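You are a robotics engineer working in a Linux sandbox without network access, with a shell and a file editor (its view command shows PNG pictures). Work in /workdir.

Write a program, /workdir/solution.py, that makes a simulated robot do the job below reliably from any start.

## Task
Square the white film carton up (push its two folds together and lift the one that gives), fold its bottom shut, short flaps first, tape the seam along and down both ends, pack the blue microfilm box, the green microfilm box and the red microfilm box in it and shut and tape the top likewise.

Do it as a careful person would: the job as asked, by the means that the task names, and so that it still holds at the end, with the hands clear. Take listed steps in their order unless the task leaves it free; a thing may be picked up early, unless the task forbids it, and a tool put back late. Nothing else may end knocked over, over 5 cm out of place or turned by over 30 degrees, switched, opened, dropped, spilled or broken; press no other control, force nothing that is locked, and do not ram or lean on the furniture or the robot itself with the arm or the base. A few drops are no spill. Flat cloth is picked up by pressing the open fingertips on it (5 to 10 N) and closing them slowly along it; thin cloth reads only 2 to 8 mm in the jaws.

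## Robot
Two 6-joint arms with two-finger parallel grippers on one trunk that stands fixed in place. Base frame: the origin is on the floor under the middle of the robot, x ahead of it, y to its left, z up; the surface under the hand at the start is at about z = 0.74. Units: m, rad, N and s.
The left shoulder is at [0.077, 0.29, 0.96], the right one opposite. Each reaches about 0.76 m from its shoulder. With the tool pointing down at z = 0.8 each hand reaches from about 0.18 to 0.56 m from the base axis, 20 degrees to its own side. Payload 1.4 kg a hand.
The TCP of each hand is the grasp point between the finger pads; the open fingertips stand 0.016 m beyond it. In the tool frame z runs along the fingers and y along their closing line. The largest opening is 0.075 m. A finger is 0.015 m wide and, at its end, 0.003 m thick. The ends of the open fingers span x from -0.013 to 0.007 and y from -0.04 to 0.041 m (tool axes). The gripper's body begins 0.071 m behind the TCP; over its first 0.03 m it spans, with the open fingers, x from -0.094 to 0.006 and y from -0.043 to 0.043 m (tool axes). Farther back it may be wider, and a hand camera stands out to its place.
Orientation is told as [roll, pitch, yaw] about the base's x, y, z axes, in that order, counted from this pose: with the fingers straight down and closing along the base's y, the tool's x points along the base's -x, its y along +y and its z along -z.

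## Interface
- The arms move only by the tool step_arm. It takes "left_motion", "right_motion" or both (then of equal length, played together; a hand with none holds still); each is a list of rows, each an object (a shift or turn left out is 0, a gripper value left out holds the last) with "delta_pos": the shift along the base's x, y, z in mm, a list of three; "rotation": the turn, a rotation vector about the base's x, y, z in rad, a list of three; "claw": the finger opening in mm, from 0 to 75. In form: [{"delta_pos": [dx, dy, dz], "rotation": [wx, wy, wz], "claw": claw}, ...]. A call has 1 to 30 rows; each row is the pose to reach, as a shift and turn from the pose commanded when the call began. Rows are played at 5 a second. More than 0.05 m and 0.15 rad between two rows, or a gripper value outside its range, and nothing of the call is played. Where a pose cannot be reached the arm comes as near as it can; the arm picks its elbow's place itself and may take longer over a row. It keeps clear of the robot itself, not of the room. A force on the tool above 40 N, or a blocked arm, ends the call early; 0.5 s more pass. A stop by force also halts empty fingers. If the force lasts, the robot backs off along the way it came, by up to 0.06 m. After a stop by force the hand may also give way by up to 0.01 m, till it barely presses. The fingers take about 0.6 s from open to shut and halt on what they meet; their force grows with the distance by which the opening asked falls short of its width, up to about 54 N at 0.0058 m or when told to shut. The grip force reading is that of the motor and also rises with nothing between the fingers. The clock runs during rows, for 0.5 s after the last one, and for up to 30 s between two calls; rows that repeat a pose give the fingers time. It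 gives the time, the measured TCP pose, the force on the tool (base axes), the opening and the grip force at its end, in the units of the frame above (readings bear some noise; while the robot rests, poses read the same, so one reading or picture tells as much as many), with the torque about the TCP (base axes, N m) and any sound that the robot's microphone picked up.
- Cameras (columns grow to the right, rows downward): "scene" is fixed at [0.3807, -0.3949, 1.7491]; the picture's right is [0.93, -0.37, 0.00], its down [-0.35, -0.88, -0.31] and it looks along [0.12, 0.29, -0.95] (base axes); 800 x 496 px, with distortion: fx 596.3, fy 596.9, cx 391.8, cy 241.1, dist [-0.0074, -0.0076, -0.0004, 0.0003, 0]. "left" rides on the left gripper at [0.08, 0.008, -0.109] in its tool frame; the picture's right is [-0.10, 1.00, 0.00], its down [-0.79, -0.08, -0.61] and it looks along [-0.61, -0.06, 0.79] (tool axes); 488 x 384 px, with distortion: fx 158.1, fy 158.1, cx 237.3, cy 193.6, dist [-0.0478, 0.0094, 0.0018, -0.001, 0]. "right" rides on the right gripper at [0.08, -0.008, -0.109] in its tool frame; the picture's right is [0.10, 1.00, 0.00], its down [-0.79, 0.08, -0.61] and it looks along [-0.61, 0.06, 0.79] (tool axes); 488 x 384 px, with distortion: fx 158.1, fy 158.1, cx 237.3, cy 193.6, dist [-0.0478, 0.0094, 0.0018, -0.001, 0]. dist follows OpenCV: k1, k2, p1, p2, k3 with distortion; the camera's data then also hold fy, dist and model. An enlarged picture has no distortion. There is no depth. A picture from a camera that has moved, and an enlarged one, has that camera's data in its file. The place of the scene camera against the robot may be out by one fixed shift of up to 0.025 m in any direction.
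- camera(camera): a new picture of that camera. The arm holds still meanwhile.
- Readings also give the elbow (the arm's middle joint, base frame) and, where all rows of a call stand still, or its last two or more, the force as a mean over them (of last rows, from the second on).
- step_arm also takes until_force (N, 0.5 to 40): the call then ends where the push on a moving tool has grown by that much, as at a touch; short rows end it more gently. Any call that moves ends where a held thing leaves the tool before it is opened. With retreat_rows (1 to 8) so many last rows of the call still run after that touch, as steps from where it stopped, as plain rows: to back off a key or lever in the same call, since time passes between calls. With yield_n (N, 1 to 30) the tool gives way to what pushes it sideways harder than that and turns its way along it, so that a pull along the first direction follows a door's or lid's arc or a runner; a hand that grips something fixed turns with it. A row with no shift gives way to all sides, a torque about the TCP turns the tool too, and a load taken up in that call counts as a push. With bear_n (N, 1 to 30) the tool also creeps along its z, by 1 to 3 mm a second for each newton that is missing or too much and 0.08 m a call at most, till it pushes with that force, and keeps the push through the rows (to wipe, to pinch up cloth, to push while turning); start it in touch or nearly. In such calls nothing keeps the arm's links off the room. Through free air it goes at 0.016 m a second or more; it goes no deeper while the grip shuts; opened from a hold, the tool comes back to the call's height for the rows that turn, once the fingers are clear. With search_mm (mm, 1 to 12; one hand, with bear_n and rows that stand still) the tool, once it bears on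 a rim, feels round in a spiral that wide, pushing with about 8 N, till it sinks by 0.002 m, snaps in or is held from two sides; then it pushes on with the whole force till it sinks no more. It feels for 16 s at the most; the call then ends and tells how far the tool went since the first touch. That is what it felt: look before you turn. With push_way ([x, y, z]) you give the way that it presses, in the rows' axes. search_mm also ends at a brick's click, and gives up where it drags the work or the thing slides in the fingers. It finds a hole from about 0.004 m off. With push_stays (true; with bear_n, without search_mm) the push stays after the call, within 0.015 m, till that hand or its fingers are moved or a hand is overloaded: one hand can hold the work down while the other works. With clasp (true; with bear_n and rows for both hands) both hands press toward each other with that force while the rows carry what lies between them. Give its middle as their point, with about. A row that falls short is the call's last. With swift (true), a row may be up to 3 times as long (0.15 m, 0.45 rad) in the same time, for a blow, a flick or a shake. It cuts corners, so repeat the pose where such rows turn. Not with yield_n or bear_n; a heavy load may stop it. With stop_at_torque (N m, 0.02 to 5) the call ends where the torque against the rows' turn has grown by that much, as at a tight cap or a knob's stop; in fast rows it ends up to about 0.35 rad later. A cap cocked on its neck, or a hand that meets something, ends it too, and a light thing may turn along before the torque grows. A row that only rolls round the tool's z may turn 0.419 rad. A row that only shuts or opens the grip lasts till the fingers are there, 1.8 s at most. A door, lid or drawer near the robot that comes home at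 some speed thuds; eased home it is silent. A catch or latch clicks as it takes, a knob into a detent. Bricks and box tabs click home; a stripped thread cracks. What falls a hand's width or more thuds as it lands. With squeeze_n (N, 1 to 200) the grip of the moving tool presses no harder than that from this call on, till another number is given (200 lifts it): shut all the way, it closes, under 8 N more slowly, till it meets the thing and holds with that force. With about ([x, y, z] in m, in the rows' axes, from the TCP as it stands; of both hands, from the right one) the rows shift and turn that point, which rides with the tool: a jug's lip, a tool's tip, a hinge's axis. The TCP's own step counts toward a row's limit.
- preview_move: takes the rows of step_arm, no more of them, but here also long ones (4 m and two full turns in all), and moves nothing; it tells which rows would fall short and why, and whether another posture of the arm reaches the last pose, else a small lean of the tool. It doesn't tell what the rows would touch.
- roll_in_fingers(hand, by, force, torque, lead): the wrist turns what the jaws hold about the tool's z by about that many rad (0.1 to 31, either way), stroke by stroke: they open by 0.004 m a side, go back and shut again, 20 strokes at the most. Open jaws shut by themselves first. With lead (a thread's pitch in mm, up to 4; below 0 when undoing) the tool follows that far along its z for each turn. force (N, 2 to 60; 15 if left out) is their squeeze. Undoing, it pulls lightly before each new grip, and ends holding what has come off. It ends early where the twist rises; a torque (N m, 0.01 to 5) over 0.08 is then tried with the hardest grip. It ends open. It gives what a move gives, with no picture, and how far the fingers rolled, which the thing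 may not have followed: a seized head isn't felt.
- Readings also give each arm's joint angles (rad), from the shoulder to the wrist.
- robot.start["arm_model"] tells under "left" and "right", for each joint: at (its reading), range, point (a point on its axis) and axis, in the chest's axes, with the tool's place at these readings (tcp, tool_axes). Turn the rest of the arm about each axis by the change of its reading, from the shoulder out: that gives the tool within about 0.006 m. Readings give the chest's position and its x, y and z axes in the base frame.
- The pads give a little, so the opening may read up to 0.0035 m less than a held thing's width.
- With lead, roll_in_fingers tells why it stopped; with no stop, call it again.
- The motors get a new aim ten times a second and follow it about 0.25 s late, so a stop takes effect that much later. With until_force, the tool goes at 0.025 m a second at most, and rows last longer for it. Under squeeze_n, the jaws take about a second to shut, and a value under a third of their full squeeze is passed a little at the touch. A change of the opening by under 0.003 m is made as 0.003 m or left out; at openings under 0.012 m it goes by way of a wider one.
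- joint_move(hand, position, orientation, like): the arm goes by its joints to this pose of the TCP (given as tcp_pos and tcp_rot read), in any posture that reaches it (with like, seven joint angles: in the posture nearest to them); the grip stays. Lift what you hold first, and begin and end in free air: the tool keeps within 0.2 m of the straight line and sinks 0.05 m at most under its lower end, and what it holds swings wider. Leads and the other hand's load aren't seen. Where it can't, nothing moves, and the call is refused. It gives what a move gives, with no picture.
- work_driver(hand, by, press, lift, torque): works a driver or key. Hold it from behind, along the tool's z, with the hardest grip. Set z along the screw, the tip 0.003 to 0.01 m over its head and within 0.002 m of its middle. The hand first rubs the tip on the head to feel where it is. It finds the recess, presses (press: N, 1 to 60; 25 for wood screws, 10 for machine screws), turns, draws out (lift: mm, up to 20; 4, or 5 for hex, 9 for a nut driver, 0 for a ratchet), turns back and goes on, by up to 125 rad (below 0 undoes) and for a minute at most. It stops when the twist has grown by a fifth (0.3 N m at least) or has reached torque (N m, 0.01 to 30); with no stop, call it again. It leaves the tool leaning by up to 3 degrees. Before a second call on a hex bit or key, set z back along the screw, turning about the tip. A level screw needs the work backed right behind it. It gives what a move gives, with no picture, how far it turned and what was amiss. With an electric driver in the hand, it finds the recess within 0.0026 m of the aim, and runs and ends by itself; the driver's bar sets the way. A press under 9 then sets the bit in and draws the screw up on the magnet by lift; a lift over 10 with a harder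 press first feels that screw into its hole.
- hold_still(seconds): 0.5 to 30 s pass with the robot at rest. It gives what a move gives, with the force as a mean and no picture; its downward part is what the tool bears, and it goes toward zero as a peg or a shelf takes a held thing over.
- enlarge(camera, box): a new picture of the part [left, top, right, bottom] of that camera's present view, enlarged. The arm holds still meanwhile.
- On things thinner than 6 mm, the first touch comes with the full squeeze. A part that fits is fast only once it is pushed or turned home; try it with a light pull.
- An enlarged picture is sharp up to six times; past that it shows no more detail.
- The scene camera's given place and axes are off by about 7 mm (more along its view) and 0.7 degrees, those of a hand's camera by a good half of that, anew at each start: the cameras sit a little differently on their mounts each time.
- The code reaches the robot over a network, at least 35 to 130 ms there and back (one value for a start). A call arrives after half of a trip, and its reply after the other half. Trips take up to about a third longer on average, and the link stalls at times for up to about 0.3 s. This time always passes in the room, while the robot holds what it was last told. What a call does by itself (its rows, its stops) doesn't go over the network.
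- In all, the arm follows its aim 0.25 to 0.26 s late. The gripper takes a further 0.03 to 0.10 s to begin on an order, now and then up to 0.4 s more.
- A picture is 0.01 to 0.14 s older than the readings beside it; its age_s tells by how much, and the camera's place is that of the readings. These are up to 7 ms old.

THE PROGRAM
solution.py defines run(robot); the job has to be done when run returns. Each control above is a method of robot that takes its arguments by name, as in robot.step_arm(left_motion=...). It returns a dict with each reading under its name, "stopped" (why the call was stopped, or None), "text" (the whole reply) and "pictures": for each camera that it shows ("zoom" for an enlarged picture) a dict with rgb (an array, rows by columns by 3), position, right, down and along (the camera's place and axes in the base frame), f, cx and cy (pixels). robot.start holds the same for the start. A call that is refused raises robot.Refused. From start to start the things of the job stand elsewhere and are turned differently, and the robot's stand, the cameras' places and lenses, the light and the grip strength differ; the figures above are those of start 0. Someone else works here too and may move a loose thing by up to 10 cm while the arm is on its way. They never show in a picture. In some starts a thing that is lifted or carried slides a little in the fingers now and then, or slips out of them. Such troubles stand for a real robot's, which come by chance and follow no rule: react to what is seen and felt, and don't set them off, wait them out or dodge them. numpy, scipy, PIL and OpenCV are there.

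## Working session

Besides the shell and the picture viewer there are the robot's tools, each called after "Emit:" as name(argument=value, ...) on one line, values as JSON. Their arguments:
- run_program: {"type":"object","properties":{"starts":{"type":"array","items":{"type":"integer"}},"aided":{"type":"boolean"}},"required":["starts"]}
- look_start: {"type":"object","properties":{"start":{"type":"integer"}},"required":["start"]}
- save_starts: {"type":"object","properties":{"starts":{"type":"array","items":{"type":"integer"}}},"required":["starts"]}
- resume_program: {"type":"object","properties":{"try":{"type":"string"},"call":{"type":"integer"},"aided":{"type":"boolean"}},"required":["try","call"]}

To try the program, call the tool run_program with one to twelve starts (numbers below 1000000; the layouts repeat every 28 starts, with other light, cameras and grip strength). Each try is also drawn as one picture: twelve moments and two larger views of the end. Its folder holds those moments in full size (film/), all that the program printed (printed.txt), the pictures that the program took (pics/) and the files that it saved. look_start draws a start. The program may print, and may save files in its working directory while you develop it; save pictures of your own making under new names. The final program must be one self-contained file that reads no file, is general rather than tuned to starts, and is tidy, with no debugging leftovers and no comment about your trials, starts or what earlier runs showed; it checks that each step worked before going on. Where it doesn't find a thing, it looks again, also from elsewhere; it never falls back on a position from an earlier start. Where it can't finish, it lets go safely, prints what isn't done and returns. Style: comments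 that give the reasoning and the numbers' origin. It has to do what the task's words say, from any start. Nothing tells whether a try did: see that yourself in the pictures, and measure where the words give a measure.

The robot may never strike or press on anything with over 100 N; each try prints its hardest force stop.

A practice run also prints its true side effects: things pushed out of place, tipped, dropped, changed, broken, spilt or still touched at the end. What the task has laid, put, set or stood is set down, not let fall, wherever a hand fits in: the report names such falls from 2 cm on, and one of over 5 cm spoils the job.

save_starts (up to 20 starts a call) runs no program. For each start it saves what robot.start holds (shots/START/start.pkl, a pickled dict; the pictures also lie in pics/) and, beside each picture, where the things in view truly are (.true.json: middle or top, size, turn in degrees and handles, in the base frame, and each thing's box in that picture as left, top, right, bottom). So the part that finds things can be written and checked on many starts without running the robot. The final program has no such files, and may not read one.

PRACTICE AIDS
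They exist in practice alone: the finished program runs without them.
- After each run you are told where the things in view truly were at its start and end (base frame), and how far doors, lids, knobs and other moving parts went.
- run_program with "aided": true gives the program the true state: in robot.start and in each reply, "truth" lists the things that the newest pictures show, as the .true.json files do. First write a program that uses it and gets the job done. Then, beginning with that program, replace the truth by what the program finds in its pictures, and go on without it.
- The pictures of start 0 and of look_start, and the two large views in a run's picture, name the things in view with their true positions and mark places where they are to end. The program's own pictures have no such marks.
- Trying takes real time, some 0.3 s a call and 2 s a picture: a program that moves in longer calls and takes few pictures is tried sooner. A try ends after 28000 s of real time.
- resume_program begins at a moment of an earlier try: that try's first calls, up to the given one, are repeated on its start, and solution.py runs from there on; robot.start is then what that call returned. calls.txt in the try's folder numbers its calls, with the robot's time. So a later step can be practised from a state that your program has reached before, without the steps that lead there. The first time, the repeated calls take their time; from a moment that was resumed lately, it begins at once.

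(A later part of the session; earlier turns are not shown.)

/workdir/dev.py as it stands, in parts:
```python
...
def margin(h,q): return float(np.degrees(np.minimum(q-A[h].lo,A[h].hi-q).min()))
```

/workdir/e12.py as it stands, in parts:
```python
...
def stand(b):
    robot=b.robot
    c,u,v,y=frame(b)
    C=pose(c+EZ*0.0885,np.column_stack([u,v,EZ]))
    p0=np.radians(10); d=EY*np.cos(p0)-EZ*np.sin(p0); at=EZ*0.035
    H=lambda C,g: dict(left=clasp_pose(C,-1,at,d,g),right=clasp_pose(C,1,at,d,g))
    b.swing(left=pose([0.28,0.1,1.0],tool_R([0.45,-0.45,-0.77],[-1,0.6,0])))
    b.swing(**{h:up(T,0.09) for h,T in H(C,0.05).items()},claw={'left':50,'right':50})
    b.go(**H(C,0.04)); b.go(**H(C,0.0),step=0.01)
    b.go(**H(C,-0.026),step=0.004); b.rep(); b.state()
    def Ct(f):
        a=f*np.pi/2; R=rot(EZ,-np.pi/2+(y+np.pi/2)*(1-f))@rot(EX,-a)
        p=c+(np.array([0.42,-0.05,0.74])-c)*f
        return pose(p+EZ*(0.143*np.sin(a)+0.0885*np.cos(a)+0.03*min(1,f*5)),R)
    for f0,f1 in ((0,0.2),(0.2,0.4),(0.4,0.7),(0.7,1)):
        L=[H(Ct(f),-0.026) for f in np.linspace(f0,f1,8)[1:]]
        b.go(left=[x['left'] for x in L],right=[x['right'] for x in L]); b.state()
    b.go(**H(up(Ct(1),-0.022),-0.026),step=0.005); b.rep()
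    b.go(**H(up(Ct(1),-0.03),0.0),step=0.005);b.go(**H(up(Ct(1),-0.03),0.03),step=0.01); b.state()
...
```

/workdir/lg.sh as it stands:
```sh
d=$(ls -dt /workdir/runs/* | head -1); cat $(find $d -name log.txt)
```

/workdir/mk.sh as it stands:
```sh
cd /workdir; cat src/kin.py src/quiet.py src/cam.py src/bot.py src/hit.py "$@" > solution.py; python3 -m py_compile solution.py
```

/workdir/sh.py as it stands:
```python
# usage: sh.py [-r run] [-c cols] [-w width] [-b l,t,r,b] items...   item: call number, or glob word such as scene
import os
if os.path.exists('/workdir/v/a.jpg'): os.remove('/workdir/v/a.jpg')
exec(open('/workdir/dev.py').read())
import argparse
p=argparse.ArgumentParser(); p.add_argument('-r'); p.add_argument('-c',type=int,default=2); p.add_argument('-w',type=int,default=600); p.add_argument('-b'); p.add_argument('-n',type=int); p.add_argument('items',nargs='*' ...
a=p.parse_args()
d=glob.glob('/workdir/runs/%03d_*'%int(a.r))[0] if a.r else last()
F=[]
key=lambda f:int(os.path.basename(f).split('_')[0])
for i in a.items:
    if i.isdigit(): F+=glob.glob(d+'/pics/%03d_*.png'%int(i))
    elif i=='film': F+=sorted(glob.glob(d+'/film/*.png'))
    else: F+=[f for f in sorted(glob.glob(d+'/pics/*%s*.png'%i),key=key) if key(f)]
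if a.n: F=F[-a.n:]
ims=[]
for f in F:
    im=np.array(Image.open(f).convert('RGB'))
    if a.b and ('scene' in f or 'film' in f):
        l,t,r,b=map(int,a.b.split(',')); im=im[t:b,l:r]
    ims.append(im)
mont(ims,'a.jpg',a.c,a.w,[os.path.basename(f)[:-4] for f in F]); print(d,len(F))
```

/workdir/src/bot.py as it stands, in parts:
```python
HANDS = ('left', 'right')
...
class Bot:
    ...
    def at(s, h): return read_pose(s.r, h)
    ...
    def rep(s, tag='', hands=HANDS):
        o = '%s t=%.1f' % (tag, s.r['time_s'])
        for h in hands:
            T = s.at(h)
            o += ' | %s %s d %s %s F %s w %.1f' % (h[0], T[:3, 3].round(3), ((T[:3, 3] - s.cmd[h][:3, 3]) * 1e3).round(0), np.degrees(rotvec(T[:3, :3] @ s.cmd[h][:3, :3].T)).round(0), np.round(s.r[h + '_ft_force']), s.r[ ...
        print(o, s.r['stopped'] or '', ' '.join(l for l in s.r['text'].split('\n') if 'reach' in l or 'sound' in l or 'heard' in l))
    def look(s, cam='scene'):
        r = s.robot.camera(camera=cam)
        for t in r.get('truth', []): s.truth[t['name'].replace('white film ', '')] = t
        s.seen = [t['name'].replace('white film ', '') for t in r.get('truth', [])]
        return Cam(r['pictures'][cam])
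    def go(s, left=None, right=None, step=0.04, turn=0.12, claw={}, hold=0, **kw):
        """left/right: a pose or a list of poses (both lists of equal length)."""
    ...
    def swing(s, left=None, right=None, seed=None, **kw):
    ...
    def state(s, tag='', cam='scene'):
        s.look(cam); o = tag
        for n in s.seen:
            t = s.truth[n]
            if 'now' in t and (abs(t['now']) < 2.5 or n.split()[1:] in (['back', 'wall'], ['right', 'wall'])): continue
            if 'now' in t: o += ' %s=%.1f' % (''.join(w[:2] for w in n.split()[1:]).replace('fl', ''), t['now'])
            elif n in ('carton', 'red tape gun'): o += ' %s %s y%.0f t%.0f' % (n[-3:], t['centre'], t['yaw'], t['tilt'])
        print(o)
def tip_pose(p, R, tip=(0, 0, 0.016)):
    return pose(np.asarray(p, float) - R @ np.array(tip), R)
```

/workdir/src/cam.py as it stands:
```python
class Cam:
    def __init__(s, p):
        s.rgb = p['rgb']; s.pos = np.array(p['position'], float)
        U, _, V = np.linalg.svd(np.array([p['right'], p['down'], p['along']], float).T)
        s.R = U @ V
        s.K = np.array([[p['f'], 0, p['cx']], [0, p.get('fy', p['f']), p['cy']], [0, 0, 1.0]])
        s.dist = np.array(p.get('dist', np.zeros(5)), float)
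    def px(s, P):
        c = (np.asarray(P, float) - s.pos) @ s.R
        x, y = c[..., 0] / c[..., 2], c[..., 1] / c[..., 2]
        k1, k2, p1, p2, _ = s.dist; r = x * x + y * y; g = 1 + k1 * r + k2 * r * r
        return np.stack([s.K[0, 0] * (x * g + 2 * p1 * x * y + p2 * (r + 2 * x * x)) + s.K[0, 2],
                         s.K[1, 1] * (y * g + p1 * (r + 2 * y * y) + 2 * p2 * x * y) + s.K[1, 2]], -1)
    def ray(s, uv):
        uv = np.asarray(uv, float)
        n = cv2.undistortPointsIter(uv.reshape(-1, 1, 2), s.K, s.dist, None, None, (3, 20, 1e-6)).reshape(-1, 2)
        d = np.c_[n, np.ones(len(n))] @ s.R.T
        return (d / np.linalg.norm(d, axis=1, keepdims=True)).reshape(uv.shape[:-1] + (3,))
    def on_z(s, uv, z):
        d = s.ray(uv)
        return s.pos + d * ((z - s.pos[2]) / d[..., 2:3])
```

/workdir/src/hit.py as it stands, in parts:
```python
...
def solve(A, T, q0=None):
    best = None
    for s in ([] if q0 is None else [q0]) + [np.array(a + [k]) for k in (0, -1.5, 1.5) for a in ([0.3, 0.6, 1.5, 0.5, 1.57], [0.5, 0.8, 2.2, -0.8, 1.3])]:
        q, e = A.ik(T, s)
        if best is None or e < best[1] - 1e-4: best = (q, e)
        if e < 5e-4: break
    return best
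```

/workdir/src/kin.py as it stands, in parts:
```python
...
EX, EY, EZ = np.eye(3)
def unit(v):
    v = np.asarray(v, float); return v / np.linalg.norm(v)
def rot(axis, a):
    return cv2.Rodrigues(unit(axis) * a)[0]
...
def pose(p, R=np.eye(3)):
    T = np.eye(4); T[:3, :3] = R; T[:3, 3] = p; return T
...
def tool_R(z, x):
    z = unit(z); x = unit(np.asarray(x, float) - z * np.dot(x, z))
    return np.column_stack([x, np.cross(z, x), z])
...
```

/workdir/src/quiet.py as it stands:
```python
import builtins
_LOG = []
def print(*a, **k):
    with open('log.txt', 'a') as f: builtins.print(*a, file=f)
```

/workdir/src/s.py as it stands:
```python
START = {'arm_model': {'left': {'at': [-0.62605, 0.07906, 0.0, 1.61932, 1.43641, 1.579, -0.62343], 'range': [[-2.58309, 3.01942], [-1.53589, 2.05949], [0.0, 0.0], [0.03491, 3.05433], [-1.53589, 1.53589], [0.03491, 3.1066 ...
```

Emit:
resume_program(try="022_start27", call=22, aided=true)

```text
start 27: the program ran to its end; ended at 86 s after 19 calls; force stops 0; side effects: none; picture: runs/023_start27/film.png
truly, at the start (base frame, m): white film carton middle [0.47, -0.134, 0.742], turned -98.0 degrees; blue microfilm box middle [0.436, 0.24, 0.789], turned 102.0 degrees; white film carton inside top [0.419, -0.126, 0.828], turned -98.0 degrees; green microfilm box middle [0.547, 0.079, 0.789], turned 19.0 degrees; red microfilm box middle [0.672, 0.229, 0.789], turned 69.0 degrees; white film carton left bottom flap middle [0.379, -0.085, 0.749], turned to 0.0 degrees (shut 90.0, open 0.0); white film carton front bottom flap middle [0.37, -0.12, 0.742], turned to 0.0 degrees (shut 90.0, open 0.0); white film carton back bottom flap middle [0.346, -0.288, 0.752], turned to 0.0 degrees (shut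 90.0, open 0.0); white film carton left wall middle [0.475, -0.099, 0.749], turned to 2.0 degrees (shut 90.0, open 0.0); white film carton back wall middle [0.447, -0.302, 0.752], turned to 178.0 degrees (shut 90.0, open 0.0); white film carton left top flap middle [0.572, -0.112, 0.749], turned to 0.0 degrees (shut 90.0, open 0.0); white film carton front top flap middle [0.571, -0.148, 0.742], turned to 0.0 degrees (shut 90.0, open 0.0); white film carton back top flap middle [0.547, -0.316, 0.752], turned to 0.0 degrees (shut 90.0, open 0.0)
truly, at the end (base frame, m): white film carton middle [0.417, -0.045, 0.742], turned -90.0 degrees; blue microfilm box middle [0.436, 0.24, 0.789], turned 102.0 degrees; white film carton inside top [0.365, -0.045, 0.828], turned -90.0 degrees; green microfilm box middle [0.548, 0.101, 0.789], turned -1.0 degrees; red microfilm box middle [0.672, 0.229, 0.789], turned 69.0 degrees; white film carton left wall middle [0.417, 0.073, 0.829], turned to 87.5 degrees (shut 90.0, open 0.0); white film carton right wall middle [0.416, -0.17, 0.829], turned to 87.5 degrees (shut 90.0, open 0.0); white film carton left top flap middle [0.514, 0.073, 0.829], turned to -0.0 degrees (shut 90.0, open 0.0); white film carton right top flap middle [0.514, -0.171, 0.828], turned to 0.0 degrees (shut 90.0, open 0.0); white film carton left bottom flap middle [0.32, 0.072, 0.829], turned to 1.4 degrees (shut 90.0, open 0.0); white film carton right bottom flap middle [0.319, -0.169, 0.828], turned to 1.4 degrees (shut 90.0, open 0.0); white film carton back wall middle [0.417, -0.052, 0.915], turned to 92.5 degrees (shut 90.0, open 0.0); white film carton back top flap middle [0.518, -0.053, 0.915], turned to 0.4 degrees (shut 90.0, open 0.0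); white film carton back bottom flap middle [0.315, -0.052, 0.915], turned to 0.6 degrees (shut 90.0, open 0.0); white film carton front top flap middle [0.518, -0.045, 0.742], turned to 0.9 degrees (shut 90.0, open 0.0); white film carton front bottom flap middle [0.315, -0.045, 0.742], turned to 1.0 degrees (shut 90.0, open 0.0)
truly, parts that move: white film carton left bottom flap turns from 90 (shut) to 0 (open) degrees: 0 at the start, 0 to 4.3 on the way, 1.4 at the end; white film carton front bottom flap turns from 90 (shut) to 0 (open) degrees: 0 at the start, -0.1 to 1 on the way, 1 at the end; white film carton back bottom flap turns from 90 (shut) to 0 (open) degrees: 0 at the start, 0 to 0.6 on the way, 0.6 at the end; white film carton left wall turns from 90 (shut) to 0 (open) degrees: 2 at the start, 2 to 132.5 on the way, 87.5 at the end; white film carton back wall turns from 90 (shut) to 0 (open) degrees: 178 at the start, 47.5 to 178 on the way, 92.5 at the end; white film carton left top flap turns from 90 (shut) to 0 (open) degrees: 0 at the start, 0 to 0 on the way, -0 at the end; white film carton front top flap turns from 90 (shut) to 0 (open) degrees: 0 at the start, 0 to 6.4 on the way, 0.9 at the end; white film carton back top flap turns from 90 (shut) to 0 (open) degrees: 0 at the start, 0 to 0.4 on the way, 0.4 at the end
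```

```bash
cd /workdir && sh lg.sh; python3 sh.py -c 3 -w 400 -b 250,60,650,370 -n 6 scene
```

```text
UNREACHABLE right 2 7 [ 0.4744 -0.2554  0.8642] [-0.2111  0.7481  2.5808 -1.5359  0.4545 -1.6127] 0.003029341599295885
 t=73.0 | l [0.516 0.004 0.868] d [16. 19.  4.] [ 0. -1.  6.] F [-1. 12.  0.] w 49.7 | r [ 0.486 -0.262  0.866] d [ 10. -21.   2.] [-2. -1. -6.] F [ -2. -12.  -2.] w 49.7  
 ton [0.509, -0.127, 0.742] y-96 t0 lewa=89.6 lebo=2.5
 ton [0.449, -0.108, 0.797] y-95 t24 lewa=88.9 lebo=4.0 frto=3.0
 ton [0.415, -0.092, 0.829] y-93 t39 lewa=89.7 ribo=2.5 lebo=3.7 frto=2.6
 ton [0.411, -0.07, 0.841] y-92 t45 lewa=89.2 lebo=2.9
 ton [0.432, -0.05, 0.834] y-91 t43 lewa=89.9 frto=4.6
 t=83.1 | l [0.457 0.085 0.886] d [  1.  21. -10.] [ 6. -0.  2.] F [ 0. 11.  2.] w 49.7 | r [ 0.455 -0.185  0.885] d [ -1. -21. -10.] [-7. -1.  1.] F [ -1. -12.   2.] w 49.7  
 ton [0.417, -0.045, 0.742] y-90 t0 lewa=87.5
/workdir/runs/023_start27 6
```

View /workdir/v/a.jpg

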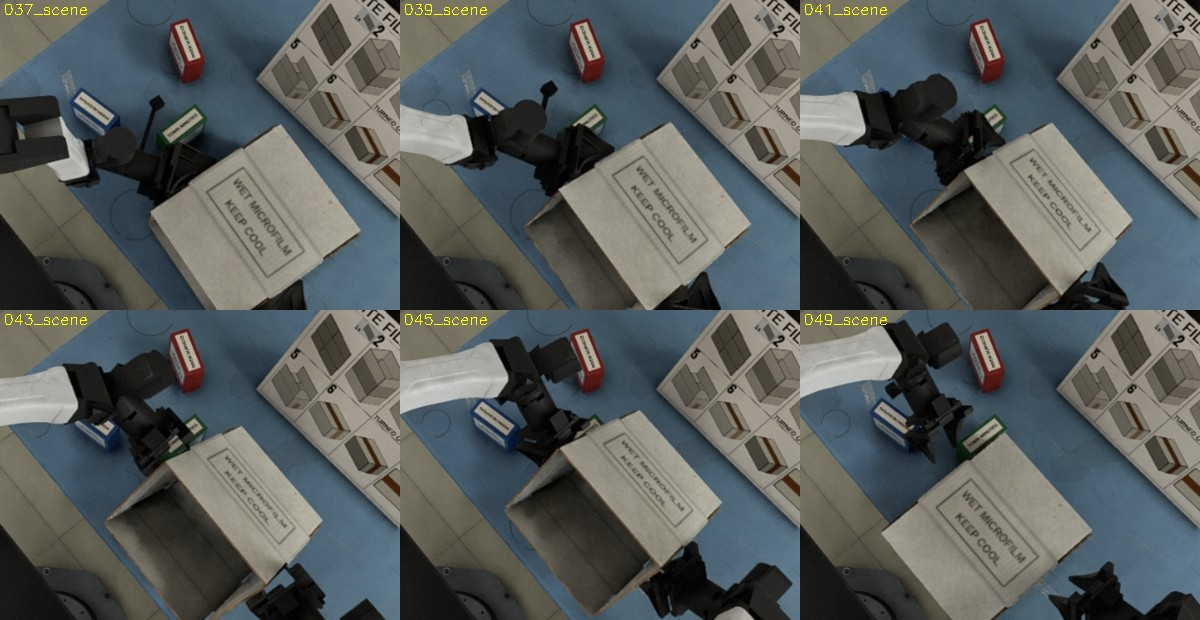

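```bash
cd /workdir && python3 - <<'EOF'
s=open('e12.py').read()
s=s.replace("at=EZ*0.035","at=EZ*0.02-EY*0.02").replace("claw={'left':50,'right':50}","claw={'left':60,'right':0}")
open('e12.py','w').write(s)
EOF
sh mk.sh src/s.py e12.py
```

```text
(no output)
```

Emit:
resume_program(try="022_start27", call=22, aided=true)

```text
start 27: the program ran to its end; ended at 85 s after 19 calls; force stops 0; side effects: film carton back is still touched; picture: runs/024_start27/film.png
truly, at the start (base frame, m): white film carton middle [0.47, -0.134, 0.742], turned -98.0 degrees; blue microfilm box middle [0.436, 0.24, 0.789], turned 102.0 degrees; white film carton inside top [0.419, -0.126, 0.828], turned -98.0 degrees; green microfilm box middle [0.547, 0.079, 0.789], turned 19.0 degrees; red microfilm box middle [0.672, 0.229, 0.789], turned 69.0 degrees; white film carton left bottom flap middle [0.379, -0.085, 0.749], turned to 0.0 degrees (shut 90.0, open 0.0); white film carton front bottom flap middle [0.37, -0.12, 0.742], turned to 0.0 degrees (shut 90.0, open 0.0); white film carton back bottom flap middle [0.346, -0.288, 0.752], turned to 0.0 degrees (shut 90.0, open 0.0); white film carton left wall middle [0.475, -0.099, 0.749], turned to 2.0 degrees (shut 90.0, open 0.0); white film carton back wall middle [0.447, -0.302, 0.752], turned to 178.0 degrees (shut 90.0, open 0.0); white film carton left top flap middle [0.572, -0.112, 0.749], turned to 0.0 degrees (shut 90.0, open 0.0); white film carton front top flap middle [0.571, -0.148, 0.742], turned to 0.0 degrees (shut 90.0, open 0.0); white film carton back top flap middle [0.547, -0.316, 0.752], turned to 0.0 degrees (shut 90.0, open 0.0)
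truly, at the end (base frame, m): white film carton middle [0.483, -0.064, 0.742], turned -97.0 degrees; blue microfilm box middle [0.436, 0.24, 0.789], turned 102.0 degrees; white film carton inside top [0.431, -0.058, 0.828], turned -97.0 degrees; green microfilm box middle [0.544, 0.102, 0.789], turned -2.0 degrees; red microfilm box middle [0.672, 0.229, 0.789], turned 69.0 degrees; white film carton back wall middle [0.474, -0.144, 0.895], turned to 118.3 degrees (shut 90.0, open 0.0); white film carton right wall middle [0.464, -0.225, 0.818], turned to 61.7 degrees (shut 90.0, open 0.0); white film carton back bottom flap middle [0.373, -0.132, 0.895], turned to 0.2 degrees (shut 90.0, open 0.0); white film carton right bottom flap middle [0.368, -0.212, 0.818], turned to 1.4 degrees (shut 90.0, open 0.0); white film carton left bottom flap middle [0.396, 0.028, 0.819], turned to 1.1 degrees (shut 90.0, open 0.0); white film carton left wall middle [0.492, 0.017, 0.819], turned to 61.7 degrees (shut 90.0, open 0.0); white film carton back top flap middle [0.574, -0.155, 0.895], turned to 0.2 degrees (shut 90.0, open 0.0); white film carton right top flap middle [0.561, -0.236, 0.818], turned to -0.0 degrees (shut 90.0, open 0.0); white film carton left top flap middle [0.589, 0.006, 0.819], turned to 0.0 degrees (shut 90.0, open 0.0); white film carton front bottom flap middle [0.382, -0.052, 0.742], turned to 0.3 degrees (shut 90.0, open 0.0); white film carton front top flap middle [0.584, -0.075, 0.742], turned to 0.8 degrees (shut 90.0, open 0.0)
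truly, parts that move: white film carton left bottom flap turns from 90 (shut) to 0 (open) degrees: 0 at the start, 0 to 4.5 on the way, 1.1 at the end; white film carton front bottom flap turns from 90 (shut) to 0 (open) degrees: 0 at the start, 0 to 0.5 on the way, 0.3 at the end; white film carton back bottom flap turns from 90 (shut) to 0 (open) degrees: 0 at the start, 0 to 0.2 on the way, 0.2 at the end; white film carton left wall turns from 90 (shut) to 0 (open) degrees: 2 at the start, 2 to 88.4 on the way, 61.7 at the end; white film carton back wall turns from 90 (shut) to 0 (open) degrees: 178 at the start, 91.6 to 178 on the way, 118.3 at the end; white film carton left top flap turns from 90 (shut) to 0 (open) degrees: 0 at the start, 0 to 0 on the way, 0 at the end; white film carton front top flap turns from 90 (shut) to 0 (open) degrees: 0 at the start, 0 to 1.5 on the way, 0.8 at the end; white film carton back top flap turns from 90 (shut) to 0 (open) degrees: 0 at the start, 0 to 0.2 on the way, 0.2 at the end
```

```bash
cd /workdir && sh lg.sh; python3 sh.py -c 3 -w 400 -b 250,60,650,370 -n 6 scene
```

```text
UNREACHABLE right 1 4 [ 0.4513 -0.2843  0.8492] [-0.3336  0.8003  2.6205 -1.5359  0.3356 -1.6907] 0.0080930116089608
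STOP None [': row 4 (row 4: joint 4 at its end (1 is at the shoulder); short by 0.011 m and 0.017 rad)']
UNREACHABLE right 0 10 [ 0.4529 -0.2728  0.8512] [-0.2928  0.7829  2.6295 -1.5359  0.3711 -1.685 ] 0.006531558299072706
STOP None [': row 4 (row 4: joint 4 at its end (1 is at the shoulder); short by 0.005 m and 0.017 rad)']
 t=72.6 | l [0.485 0.007 0.851] d [0. 0. 0.] [0. 0. 0.] F [-2.  4.  3.] w 60.3 | r [ 0.456 -0.268  0.85 ] d [0. 0. 0.] [0. 0. 0.] F [ 0. -1. -2.] w 0.0  right hand out of reach, approached as far as the arm can: row 4 (row 4: joint 4 at its end (1 is at the shoulder); short by 0.005 m and 0.017 rad)
 ton [0.495, -0.129, 0.742] y-96 t0 lewa=88.4
UNREACHABLE right 0 7 [ 0.4553 -0.2365  0.8609] [-0.1572  0.7214  2.6678 -1.5359  0.5049 -1.5957] 0.011566391276862447
 ton [0.455, -0.11, 0.801] y-93 t22 lewa=85.3 lebo=4.5
 ton [0.49, -0.077, 0.8] y-91 t29 lewa=53.4
 ton [0.483, -0.064, 0.742] y-97 t0 lewa=79.2
 ton [0.483, -0.064, 0.742] y-97 t0 lewa=79.2
 t=82.3 | l [0.438 0.061 0.914] d [-3. -3. -1.] [-1.  0. -0.] F [ 1. -1.  2.] w 60.5 | r [ 0.439 -0.162  0.917] d [-2.  2.  2.] [ 1.  0. -0.] F [-0. -2.  2.] w 0.0  
 ton [0.483, -0.064, 0.742] y-97 t0 lewa=61.7
/workdir/runs/024_start27 6
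```

View /workdir/v/a.jpg

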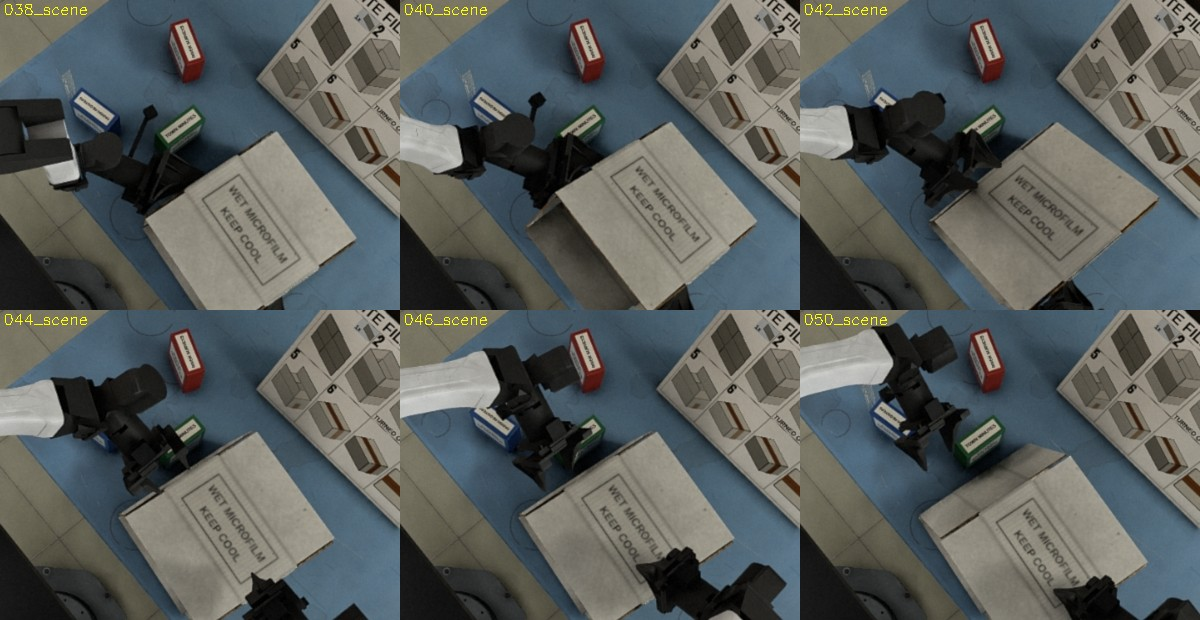

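```bash
cd /workdir && cat > t3.py <<'EOF'
exec(open('dev.py').read())
def grip(h,p,pitch,gam,sx):
    s=1 if h=='right' else -1
    d=EX*np.cos(pitch)-EZ*np.sin(pitch); z=d*np.cos(gam)+s*EY*np.sin(gam)
    return pose(p,tool_R(z,sx*s*EY))
for h,s in (('right',-1),('left',1)):
  if h=='left': break
  for sx in (1,-1):
   for gam in (0,20,35):
    for y in (-0.12,0,0.08):
      o=''
      for x in (0.31,0.36,0.41):
        ok=[p for p in range(0,50,5) if (lambda r:r[1]<1e-3 and margin(h,r[0])>3)(solve(A[h],grip(h,[x,y,0.915],np.radians(p),np.radians(gam),sx)))]
        o+=' %3s'%(min(ok) if ok else '-')
      o+=' |'
      for x in (0.42,0.48,0.53,0.58):
        ok=[p for p in range(50,105,5) if (lambda r:r[1]<1e-3 and margin(h,r[0])>3)(solve(A[h],grip(h,[x,y,1.01],np.radians(p),np.radians(gam),sx)))]
        o+=' %3s'%(max(ok) if ok else '-')
      print(h,sx,gam,y,o)
EOF
python3 t3.py
```

```text
right 1 0 -0.12    -  10  10 |  85  80  75  65
right 1 0 0    5   5   5 |   -   -   -   -
right 1 0 0.08    5   0   0 |   -   -   -   -
right 1 20 -0.12   35  20  15 |  95  90  80  75
right 1 20 0   10  10  10 |   -  55  75  65
right 1 20 0.08    5   5   5 |   -   -   -  50
right 1 35 -0.12   35  15  15 | 100  95  85  75
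right 1 35 0   15  15  10 |  55  70  85  70
right 1 35 0.08   10   5   5 |   -   -  50  55
right -1 0 -0.12    5   5   5 |  80  75  70  60
right -1 0 0    5   0   0 |  70  60  50   -
right -1 0 0.08    0   0   0 |  50   -   -   -
right -1 20 -0.12   20  15  10 |  90  85  75  65
right -1 20 0    5   5   5 |  85  75  65  55
right -1 20 0.08    0   0   0 |  75  60  55   -
right -1 35 -0.12   30  20  15 |  95  90  80  70
right -1 35 0   10  10   5 |  95  85  75  65
right -1 35 0.08    5   5   0 |  90  75  65  55
```

```bash
cd /workdir && cat > e13.py <<'EOF'
def up(T,z): return pose(T[:3,3]+EZ*z,T[:3,:3])
def frame(b):
    b.look(); t=b.truth['carton']; y=np.radians(t['yaw']); c=np.array(t['centre']); c[2]=0.74
    u=np.array([np.cos(y),np.sin(y),0]); return c,u,np.cross(EZ,u),y
def stand(b):
    c,u,v,y=frame(b)
    def Ct(f):
        a=f*np.pi/2; R=rot(EZ,-np.pi/2+(y+np.pi/2)*(1-f))@rot(EX,-a)
        p=c+(np.array([0.41,-0.08,0.74])-c)*f
        return pose(p+EZ*(0.143*np.sin(a)+0.0885*np.cos(a)),R)
    def G(f,back=0,mis=None):
        m=np.radians(np.interp(f,[0,0.3,0.7,1],[15,0,0,-5])); g=np.radians(22)
        d=EY*np.cos(m)-EZ*np.sin(m); z=d*np.cos(g)-EX*np.sin(g)
        m=m if mis is None else mis
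        return Ct(f)@pose(np.array([0,-0.058,0.08675])-(EY*np.cos(m)-EZ*np.sin(m))*0.065-z*back,tool_R(z,EX))
    b.swing(left=pose([0.28,0.2,1.0],tool_R([0.45,-0.1,-0.77],[-1,0,0])))
    b.go(right=up(b.cmd['right'],0.12))
    b.swing(right=up(G(0,0.045,0),0.05),claw={'right':40}); b.go(right=G(0,0.045,0)); b.go(right=G(0,0,0),step=0.01); b.rep(); b.look('right')
    b.go(right=up(G(0,0,0),0.006),claw={'right':12}); b.go(right=G(0),claw={'right':0},hold=3); b.rep(); b.state()
    for f0,f1 in ((0,0.3),(0.3,0.7),(0.7,1)):
        b.go(right=[up(G(f),0.012*min(1,f*5,(1-f)*5+0.3)) for f in np.linspace(f0,f1,8)[1:]]); b.rep(hands=['right']); b.state()
    b.go(right=up(G(1),-0.004),step=0.004); b.rep(); b.state()
def flaps(b):
    b.look(); T=b.truth; print({k:(t['centre'],t.get('yaw'),t.get('tilt')) for k,t in T.items() if 'wall' in k or k=='carton'})
    l=np.array(T['carton left wall']['centre']); r=np.array(T['carton right wall']['centre']); m=(l+r)/2; u=unit(r-l)
    H=m-u*0.12+EZ*0.0545
    def arc(d):
        a=np.radians(d); t=np.radians(np.interp(d,[0,90,140],[45,20,5]))
        return tip_pose(H+0.065*(u*np.sin(a)+EZ*np.cos(a))+0.005*(EZ*np.sin(a)-u*np.cos(a)),tool_R(u*np.sin(t)-EZ*np.cos(t),-u),(-0.004,0,0.016))
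    b.swing(left=arc(-25)); cur=-25
    def sweep(d):
        nonlocal cur
        b.go(left=[arc(x) for x in np.linspace(cur,d,int(abs(d-cur)/10)+2)[1:]]); cur=d
    def F(tag):
        b.look(); b2=b.seen; b.look('left'); o=tag
        for n in sorted(set(b2+b.seen)):
            t=b.truth[n]
            if 'now' in t and abs(t['now'])>2.5 and n not in ('carton back wall','carton right wall'): o+=' %s=%.1f'%(n.split()[1][:2]+n.split()[2][0],t['now'])
        print(o,b.truth['carton']['centre'],b.truth['carton']['yaw'],b.r['time_s'],((b.at('left')-b.cmd['left'])[:3,3]*1e3).round())
    for d,t in ((45,10),(90,0),(90,15),(110,15),(130,1),(130,15)):
        sweep(d)
        if t: b.r=b.robot.hold_still(seconds=t)
        F('bent %d %d'%(d,t)); sweep(max(-20,d-85)); F('   off')
    b.r=b.robot.hold_still(seconds=30); F('30 s later')
def run(robot):
    b=Bot(robot,START); stand(b); flaps(b)
EOF
sh mk.sh src/s.py e13.py
```

```text
(no output)
```

Emit:
resume_program(try="022_start27", call=22, aided=true)

```text
start 27: the program ran to its end; ended at 195 s after 64 calls; force stops 0; side effects: film carton back bottom is still touched; film carton left bottom is still touched; picture: runs/025_start27/film.png
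truly, at the start (base frame, m): white film carton middle [0.47, -0.134, 0.742], turned -98.0 degrees; blue microfilm box middle [0.436, 0.24, 0.789], turned 102.0 degrees; white film carton inside top [0.419, -0.126, 0.828], turned -98.0 degrees; green microfilm box middle [0.547, 0.079, 0.789], turned 19.0 degrees; red microfilm box middle [0.672, 0.229, 0.789], turned 69.0 degrees; white film carton left bottom flap middle [0.379, -0.085, 0.749], turned to 0.0 degrees (shut 90.0, open 0.0); white film carton front bottom flap middle [0.37, -0.12, 0.742], turned to 0.0 degrees (shut 90.0, open 0.0); white film carton back bottom flap middle [0.346, -0.288, 0.752], turned to 0.0 degrees (shut 90.0, open 0.0); white film carton left wall middle [0.475, -0.099, 0.749], turned to 2.0 degrees (shut 90.0, open 0.0); white film carton back wall middle [0.447, -0.302, 0.752], turned to 178.0 degrees (shut 90.0, open 0.0); white film carton left top flap middle [0.572, -0.112, 0.749], turned to 0.0 degrees (shut 90.0, open 0.0); white film carton front top flap middle [0.571, -0.148, 0.742], turned to 0.0 degrees (shut 90.0, open 0.0); white film carton back top flap middle [0.547, -0.316, 0.752], turned to 0.0 degrees (shut 90.0, open 0.0)
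truly, at the end (base frame, m): white film carton middle [0.358, -0.208, 0.884], turned -90.0 degrees; blue microfilm box middle [0.436, 0.24, 0.789], turned 102.0 degrees; green microfilm box middle [0.544, 0.102, 0.789], turned -2.0 degrees; red microfilm box middle [0.672, 0.229, 0.789], turned 69.0 degrees; white film carton back bottom flap middle [0.491, -0.1, 0.986], turned to 1.7 degrees (shut 90.0, open 0.0); white film carton left bottom flap middle [0.425, -0.033, 0.982], turned to 0.6 degrees (shut 90.0, open 0.0); white film carton left wall middle [0.425, -0.033, 0.884], turned to 129.8 degrees (shut 90.0, open 0.0); white film carton back wall middle [0.493, -0.1, 0.884], turned to 50.2 degrees (shut 90.0, open 0.0); white film carton front bottom flap middle [0.358, -0.208, 0.985], turned to 0.4 degrees (shut 90.0, open 0.0); white film carton right bottom flap middle [0.426, -0.276, 0.982], turned to 0.0 degrees (shut 90.0, open 0.0); white film carton left top flap middle [0.425, -0.033, 0.787], turned to -0.0 degrees (shut 90.0, open 0.0); white film carton back top flap middle [0.493, -0.1, 0.783], turned to 0.4 degrees (shut 90.0, open 0.0); white film carton right wall middle [0.426, -0.275, 0.884], turned to 129.8 degrees (shut 90.0, open 0.0); white film carton front top flap middle [0.358, -0.208, 0.783], turned to -0.1 degrees (shut 90.0, open 0.0); white film carton right top flap middle [0.427, -0.276, 0.787], turned to -0.0 degrees (shut 90.0, open 0.0); leaflet middle [0.872, -0.11, 0.873], turned -87.0 degrees
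truly, parts that move: white film carton left bottom flap turns from 90 (shut) to 0 (open) degrees: 0 at the start, 0 to 1 on the way, 0.6 at the end; white film carton front bottom flap turns from 90 (shut) to 0 (open) degrees: 0 at the start, 0 to 0.4 on the way, 0.4 at the end; white film carton back bottom flap turns from 90 (shut) to 0 (open) degrees: 0 at the start, -9.4 to 6.7 on the way, 1.7 at the end; white film carton left wall turns from 90 (shut) to 0 (open) degrees: 2 at the start, 2 to 129.8 on the way, 129.8 at the end; white film carton back wall turns from 90 (shut) to 0 (open) degrees: 178 at the start, 50.2 to 178 on the way, 50.2 at the end; white film carton left top flap turns from 90 (shut) to 0 (open) degrees: 0 at the start, 0 to 0 on the way, -0 at the end; white film carton front top flap turns from 90 (shut) to 0 (open) degrees: 0 at the start, -0.2 to 1.8 on the way, -0.1 at the end; white film carton back top flap turns from 90 (shut) to 0 (open) degrees: 0 at the start, 0 to 3.8 on the way, 0.4 at the end
```

```bash
cd /workdir && sh lg.sh; python3 sh.py -c 4 -w 300 -b 250,60,650,370 film
```

```text
 t=72.8 | l [0.28  0.202 1.003] d [0. 2. 3.] [0. 0. 0.] F [ 0. -1.  0.] w 0.0 | r [ 0.368 -0.116  0.914] d [-2. -1. -1.] [ 0.  0. -0.] F [-2. -1.  2.] w 40.0  
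 t=75.4 | l [0.28  0.202 1.003] d [0. 2. 3.] [0. 0. 0.] F [ 1. -0.  1.] w 0.0 | r [ 0.372 -0.116  0.936] d [ 0. -1.  4.] [-0. -1. -0.] F [-0.  1. -2.] w 3.8  
 ton [0.486, -0.127, 0.743] y-96 t1 babo=-9.4 lewa=87.6
 t=77.5 | r [ 0.395 -0.11   1.024] d [-3. -1. -5.] [-0.  1.  0.] F [-1. -1. -4.] w 3.2  
 ton [0.419, -0.112, 0.807] y-93 t27 lewa=87.5
 t=79.5 | r [ 0.452 -0.096  1.065] d [-4. -1. -3.] [-1.  0. -0.] F [-7. -4. -6.] w 3.2  
 ton [0.346, -0.092, 0.876] y-92 t63 lewa=87.5
UNREACHABLE right 6 7 [ 0.4911 -0.08    1.0094] [ 0.4446  0.8632  0.4532  1.5359  1.2627 -1.104 ] 0.012921366653416722
 t=81.5 | r [ 0.491 -0.081  1.01 ] d [-0. -1.  1.] [ 0. -1. -0.] F [-1.  0. -1.] w 3.2  
 ton [0.321, -0.076, 0.884] y-91 t88 lewa=87.5
 t=82.5 | l [0.28  0.202 1.003] d [0. 2. 3.] [0. 0. 0.] F [ 1.  0. -0.] w 0.0 | r [ 0.492 -0.081  1.004] d [ 1. -1.  2.] [ 0. -1. -0.] F [6. 2. 8.] w 3.2  
 ton [0.32, -0.076, 0.884] y-91 t90 babo=3.9 lewa=87.4
{'carton': ([0.32, -0.076, 0.884], -91.0, 90), 'carton right wall': ([0.404, -0.203, 0.884], None, None), 'carton back wall': ([0.493, -0.087, 0.884], None, None), 'carton left wall': ([0.409, 0.041, 0.884], None, None)}
bent 45 10 bab=3.5 lew=116.4 [0.336, -0.161, 0.884] -91.0 99.2 [4. 5. 5.]
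   off bab=3.6 lew=106.0 [0.325, -0.132, 0.884] -91.0 101.2 [2. 2. 3.]
STOP None ['arm can: row 11 (row 11: the arm would meet the other arm; short by 0.007 m and 0.035 rad)']
bent 90 0 bab=6.7 bat=3.8 lew=102.1 [0.338, -0.161, 0.884] -90.0 104.1 [0. 0. 0.]
STOP None ['e arm can: row 1 (row 1: the arm would meet the other arm; short by 0.029 m and 0.052 rad)']
   off bab=6.6 bat=3.8 lew=102.1 [0.338, -0.161, 0.884] -90.0 105.0 [0. 0. 0.]
STOP None ['e arm can: row 9 (row 9: the arm would meet the other arm; short by 0.012 m and 0.052 rad)']
bent 90 15 lew=129.3 [0.356, -0.207, 0.884] -90.0 123.0 [-0. -0. -0.]
STOP None ['e arm can: row 1 (row 1: the arm would meet the other arm; short by 0.012 m and 0.105 rad)']
   off lew=129.3 [0.356, -0.207, 0.884] -90.0 123.8 [0. 0. 0.]
STOP None ['e arm can: row 8 (row 8: the arm would meet the other arm; short by 0.004 m and 0.017 rad)']
bent 110 15 bab=4.8 lew=103.0 [0.334, -0.166, 0.884] -90.0 141.7 [ 0.  0. -1.]
STOP None ['e arm can: row 1 (row 1: the arm would meet the other arm; short by 0.023 m and 0.087 rad)']
   off bab=4.8 lew=103.0 [0.334, -0.166, 0.884] -90.0 142.5 [0. 0. 0.]
STOP None ['e arm can: row 6 (row 6: the arm would meet the other arm; short by 0.013 m and 0.052 rad)']
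bent 130 1 lew=126.7 [0.353, -0.207, 0.884] -89.0 145.9 [ 0. -0.  0.]
STOP None ['e arm can: row 1 (row 1: the arm would meet the other arm; short by 0.017 m and 0.105 rad)']
   off lew=126.8 [0.353, -0.207, 0.884] -89.0 146.8 [0. 0. 0.]
STOP None ['e arm can: row 3 (row 3: the arm would meet the other arm; short by 0.004 m and 0.017 rad)']
bent 130 15 lew=129.7 [0.358, -0.208, 0.884] -90.0 163.6 [ 0. -0.  0.]
STOP None ['e arm can: row 1 (row 1: the arm would meet the other arm; short by 0.019 m and 0.087 rad)']
   off lew=129.7 [0.358, -0.208, 0.884] -90.0 164.5 [0. 0. 0.]
30 s later lew=129.8 [0.358, -0.208, 0.884] -90.0 195.1 [ 0. -0.  0.]
/workdir/runs/025_start27 12
```

View /workdir/v/a.jpg

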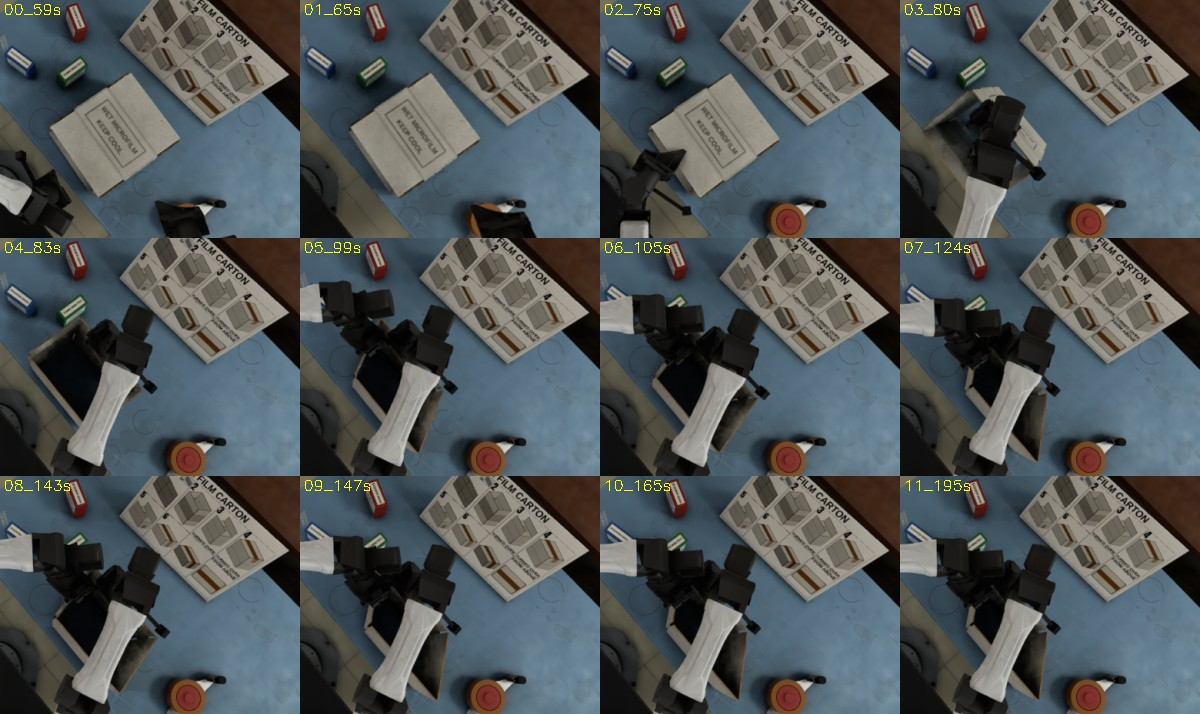

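```bash
cd /workdir && grep " 82\.[0-9] s" runs/025_start27/calls.txt; cat > e14.py <<'EOF'
def up(T,z): return pose(T[:3,3]+EZ*z,T[:3,:3])
def back(T,d): return pose(T[:3,3]-T[:3,2]*d,T[:3,:3])
def F(b,tag,cams=('scene','left','right')):
    seen=set()
    for c in cams: b.look(c); seen|=set(b.seen)
    o=tag
    for n in sorted(seen):
        t=b.truth[n]
        if 'now' in t and abs(t['now'])>2.5 and n not in ('carton back wall','carton right wall'): o+=' %s=%.1f'%(n.split()[1][:2]+n.split()[2][0],t['now'])
    t=b.truth['carton']; print(o,t['centre'],t['yaw'],t['tilt'],b.r['time_s'],*[((b.at(h)-b.cmd[h])[:3,3]*1e3).round() for h in HANDS])
def run(robot):
    b=Bot(robot,START)
    b.go(claw={'right':25},hold=3); b.go(right=pose(b.cmd['right'][:3,3]+[-0.01,-0.03,0.045],rot(EY,-0.35)@rot(EX,0.2)@b.cmd['right'][:3,:3]))
    b.swing(right=pose([0.35,-0.33,1.08],tool_R([0.3,0.6,-0.7],[0,-1,0])),claw={'right':25})
    b.look(); T=b.truth
    l=np.array(T['carton left wall']['centre']); r=np.array(T['carton right wall']['centre']); m=(l+r)/2; U=unit(r-l)
    def arc(d,s):
        u=-s*U; H=m-u*0.12+EZ*0.0545
        a=np.radians(d); t=np.radians(np.interp(d,[0,60,90,140],[58,50,40,22]))
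        return tip_pose(H+0.06*(u*np.sin(a)+EZ*np.cos(a))+0.005*(EZ*np.sin(a)-u*np.cos(a)),tool_R(u*np.sin(t)-EZ*np.cos(t),-u),(-0.004,0,0.016))
    b.swing(left=arc(-25,-1),right=arc(-25,1),claw={'left':0,'right':0}); cur=-25
    def sweep(d):
        nonlocal cur
        D=np.linspace(cur,d,int(abs(d-cur)/10)+2)[1:]
        b.go(left=[arc(x,-1) for x in D],right=[arc(x,1) for x in D]); cur=d
    for d,t in ((20,0),(45,0),(90,0),(90,15),(110,1),(110,15),(130,1),(130,15)):
        sweep(d)
        if t: b.r=b.robot.hold_still(seconds=t)
        F(b,'bent %d %d'%(d,t)); sweep(max(-20,d-70)); F(b,'   off')
    b.r=b.robot.hold_still(seconds=30); F(b,'30 s later')
EOF
sh mk.sh src/s.py e14.py
```

```text
39 82.5 s step_arm
40 82.6 s camera
41 82.7 s camera
```

Emit:
resume_program(try="025_start27", call=39, aided=true)

```text
start 27: the program ran to its end; ended at 210 s after 78 calls; force stops 0; side effects: none; picture: runs/026_start27/film.png
truly, at the start (base frame, m): white film carton middle [0.47, -0.134, 0.742], turned -98.0 degrees; blue microfilm box middle [0.436, 0.24, 0.789], turned 102.0 degrees; white film carton inside top [0.419, -0.126, 0.828], turned -98.0 degrees; green microfilm box middle [0.547, 0.079, 0.789], turned 19.0 degrees; red microfilm box middle [0.672, 0.229, 0.789], turned 69.0 degrees; white film carton left bottom flap middle [0.379, -0.085, 0.749], turned to 0.0 degrees (shut 90.0, open 0.0); white film carton front bottom flap middle [0.37, -0.12, 0.742], turned to 0.0 degrees (shut 90.0, open 0.0); white film carton back bottom flap middle [0.346, -0.288, 0.752], turned to 0.0 degrees (shut 90.0, open 0.0); white film carton left wall middle [0.475, -0.099, 0.749], turned to 2.0 degrees (shut 90.0, open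 0.0); white film carton back wall middle [0.447, -0.302, 0.752], turned to 178.0 degrees (shut 90.0, open 0.0); white film carton left top flap middle [0.572, -0.112, 0.749], turned to 0.0 degrees (shut 90.0, open 0.0); white film carton front top flap middle [0.571, -0.148, 0.742], turned to 0.0 degrees (shut 90.0, open 0.0); white film carton back top flap middle [0.547, -0.316, 0.752], turned to 0.0 degrees (shut 90.0, open 0.0)
truly, at the end (base frame, m): white film carton middle [0.32, -0.08, 0.884], turned -91.0 degrees; white film carton inside top [0.407, -0.081, 0.936], turned -91.0 degrees; green microfilm box middle [0.544, 0.102, 0.789], turned -2.0 degrees; red microfilm box middle [0.672, 0.229, 0.789], turned 69.0 degrees; white film carton left bottom flap middle [0.407, -0.005, 0.946], turned to 79.8 degrees (shut 90.0, open 0.0); white film carton right bottom flap middle [0.408, -0.164, 0.946], turned to 80.2 degrees (shut 90.0, open 0.0); white film carton left wall middle [0.409, 0.037, 0.884], turned to 87.7 degrees (shut 90.0, open 0.0); white film carton right wall middle [0.405, -0.206, 0.884], turned to 87.7 degrees (shut 90.0, open 0.0); white film carton front bottom flap middle [0.319, -0.08, 0.985], turned to -1.5 degrees (shut 90.0, open 0.0); white film carton back bottom flap middle [0.495, -0.089, 0.985], turned to -1.2 degrees (shut 90.0, open 0.0); white film carton back wall middle [0.494, -0.089, 0.884], turned to 92.3 degrees (shut 90.0, open 0.0); white film carton left top flap middle [0.409, 0.037, 0.787], turned to -0.0 degrees (shut 90.0, open 0.0); white film carton right top flap middle [0.405, -0.206, 0.787], turned to 0.0 degrees (shut 90.0, open 0.0); white film carton front top flap middle [0.321, -0.08, 0.783], turned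 to 0.8 degrees (shut 90.0, open 0.0); white film carton back top flap middle [0.493, -0.089, 0.783], turned to 0.7 degrees (shut 90.0, open 0.0); red tape gun middle [0.475, -0.505, 0.769], turned 15.0 degrees
truly, parts that move: white film carton left bottom flap turns from 90 (shut) to 0 (open) degrees: 0 at the start, 0 to 131.5 on the way, 79.8 at the end; white film carton front bottom flap turns from 90 (shut) to 0 (open) degrees: 0 at the start, -1.5 to 0.4 on the way, -1.5 at the end; white film carton back bottom flap turns from 90 (shut) to 0 (open) degrees: 0 at the start, -9.4 to 3.6 on the way, -1.2 at the end; white film carton left wall turns from 90 (shut) to 0 (open) degrees: 2 at the start, 2 to 87.9 on the way, 87.7 at the end; white film carton back wall turns from 90 (shut) to 0 (open) degrees: 178 at the start, 92.1 to 178 on the way, 92.3 at the end; white film carton left top flap turns from 90 (shut) to 0 (open) degrees: 0 at the start, 0 to 0 on the way, -0 at the end; white film carton front top flap turns from 90 (shut) to 0 (open) degrees: 0 at the start, 0 to 1.8 on the way, 0.8 at the end; white film carton back top flap turns from 90 (shut) to 0 (open) degrees: 0 at the start, 0 to 0.7 on the way, 0.7 at the end
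```

```bash
cd /workdir && sh lg.sh; python3 sh.py -c 4 -w 300 -b 250,60,650,370 film
```

```text
NO IK right [ 0.35 -0.33  1.08] [-0.4089 -0.0626  1.569   1.5359  0.8075 -2.0595] 0.011152948790872835
STOP None [' row 9 (row 9: joint 4, 6 at its end (1 is at the shoulder); short by 0.005 m and 0.0 rad)']
NO IK right [ 0.4045 -0.2501  0.9959] [-0.1959  0.3815  1.4795  1.5359  0.5848 -1.9069] 0.008008523221892497
bent 20 0 leb=12.4 lew=87.2 rib=12.3 [0.32, -0.079, 0.884] -91.0 90 94.3 [ 2.  5. -3.] [-1. -6. -6.]
UNREACHABLE right 4 5 [ 0.4045 -0.2454  0.9983] [-0.1827  0.3722  1.4815  1.5359  0.5812 -1.8839] 0.004625725296313937
   off lew=87.2 [0.32, -0.079, 0.884] -91.0 90 96.0 [ 1. -1. -1.] [-2.  0. -2.]
bent 45 0 leb=39.2 lew=87.2 rib=38.2 [0.32, -0.08, 0.884] -91.0 90 98.2 [ 2.  6. -2.] [ 1. -6. -4.]
UNREACHABLE right 6 7 [ 0.4045 -0.2454  0.9983] [-0.1827  0.3722  1.4815  1.5359  0.5812 -1.8839] 0.004625725296315933
   off leb=16.5 lew=87.0 rib=16.1 [0.319, -0.08, 0.884] -91.0 90 100.3 [ 2.  0. -1.] [-1.  1. -4.]
bent 90 0 leb=96.3 lew=87.8 rib=94.2 [0.32, -0.08, 0.884] -91.0 90 103.4 [ 2. -1.  2.] [ 1. -1. -0.]
   off leb=48.6 lew=87.8 rib=47.1 [0.32, -0.08, 0.884] -91.0 90 105.7 [ 0. -1. -2.] [-2.  0. -4.]
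bent 90 15 leb=95.6 lew=87.8 rib=95.4 [0.32, -0.08, 0.884] -91.0 90 123.7 [-0. -0.  3.] [-0. -0. -1.]
   off leb=56.3 lew=87.8 rib=56.6 [0.32, -0.08, 0.884] -91.0 90 126.0 [ 1. -1. -1.] [-2. -1. -3.]
bent 110 1 leb=111.6 lew=87.8 rib=111.0 [0.32, -0.08, 0.884] -91.0 90 130.3 [ 3. -9.  4.] [0. 5. 2.]
   off leb=63.0 lew=87.8 rib=62.8 [0.32, -0.08, 0.884] -91.0 90 132.6 [ 1. -0. -2.] [ 0. -1. -2.]
bent 110 15 leb=112.4 lew=87.8 rib=112.5 [0.32, -0.08, 0.884] -91.0 90 150.5 [ 1. -6.  4.] [1. 6. 1.]
   off leb=67.5 lew=87.8 rib=67.6 [0.32, -0.08, 0.884] -91.0 90 152.8 [-1. -1. -3.] [-0.  0. -4.]
bent 130 1 leb=131.4 lew=87.8 rib=130.5 [0.32, -0.08, 0.884] -91.0 90 157.1 [ 4. -7.  4.] [2. 7. 1.]
   off leb=75.1 lew=87.7 rib=74.8 [0.32, -0.08, 0.884] -91.0 90 159.4 [ 1.  0. -2.] [ 0.  1. -5.]
bent 130 15 leb=131.5 lew=87.7 rib=132.3 [0.32, -0.08, 0.884] -91.0 90 177.3 [ 3. -8.  3.] [ 1.  6. -1.]
   off leb=79.8 lew=87.7 rib=80.2 [0.32, -0.08, 0.884] -91.0 90 179.6 [ 1. -1. -1.] [-2. -0. -4.]
30 s later leb=79.8 lew=87.7 rib=80.2 [0.32, -0.08, 0.884] -91.0 90 210.3 [ 1. -1. -1.] [-2. -1. -4.]
/workdir/runs/026_start27 12
```

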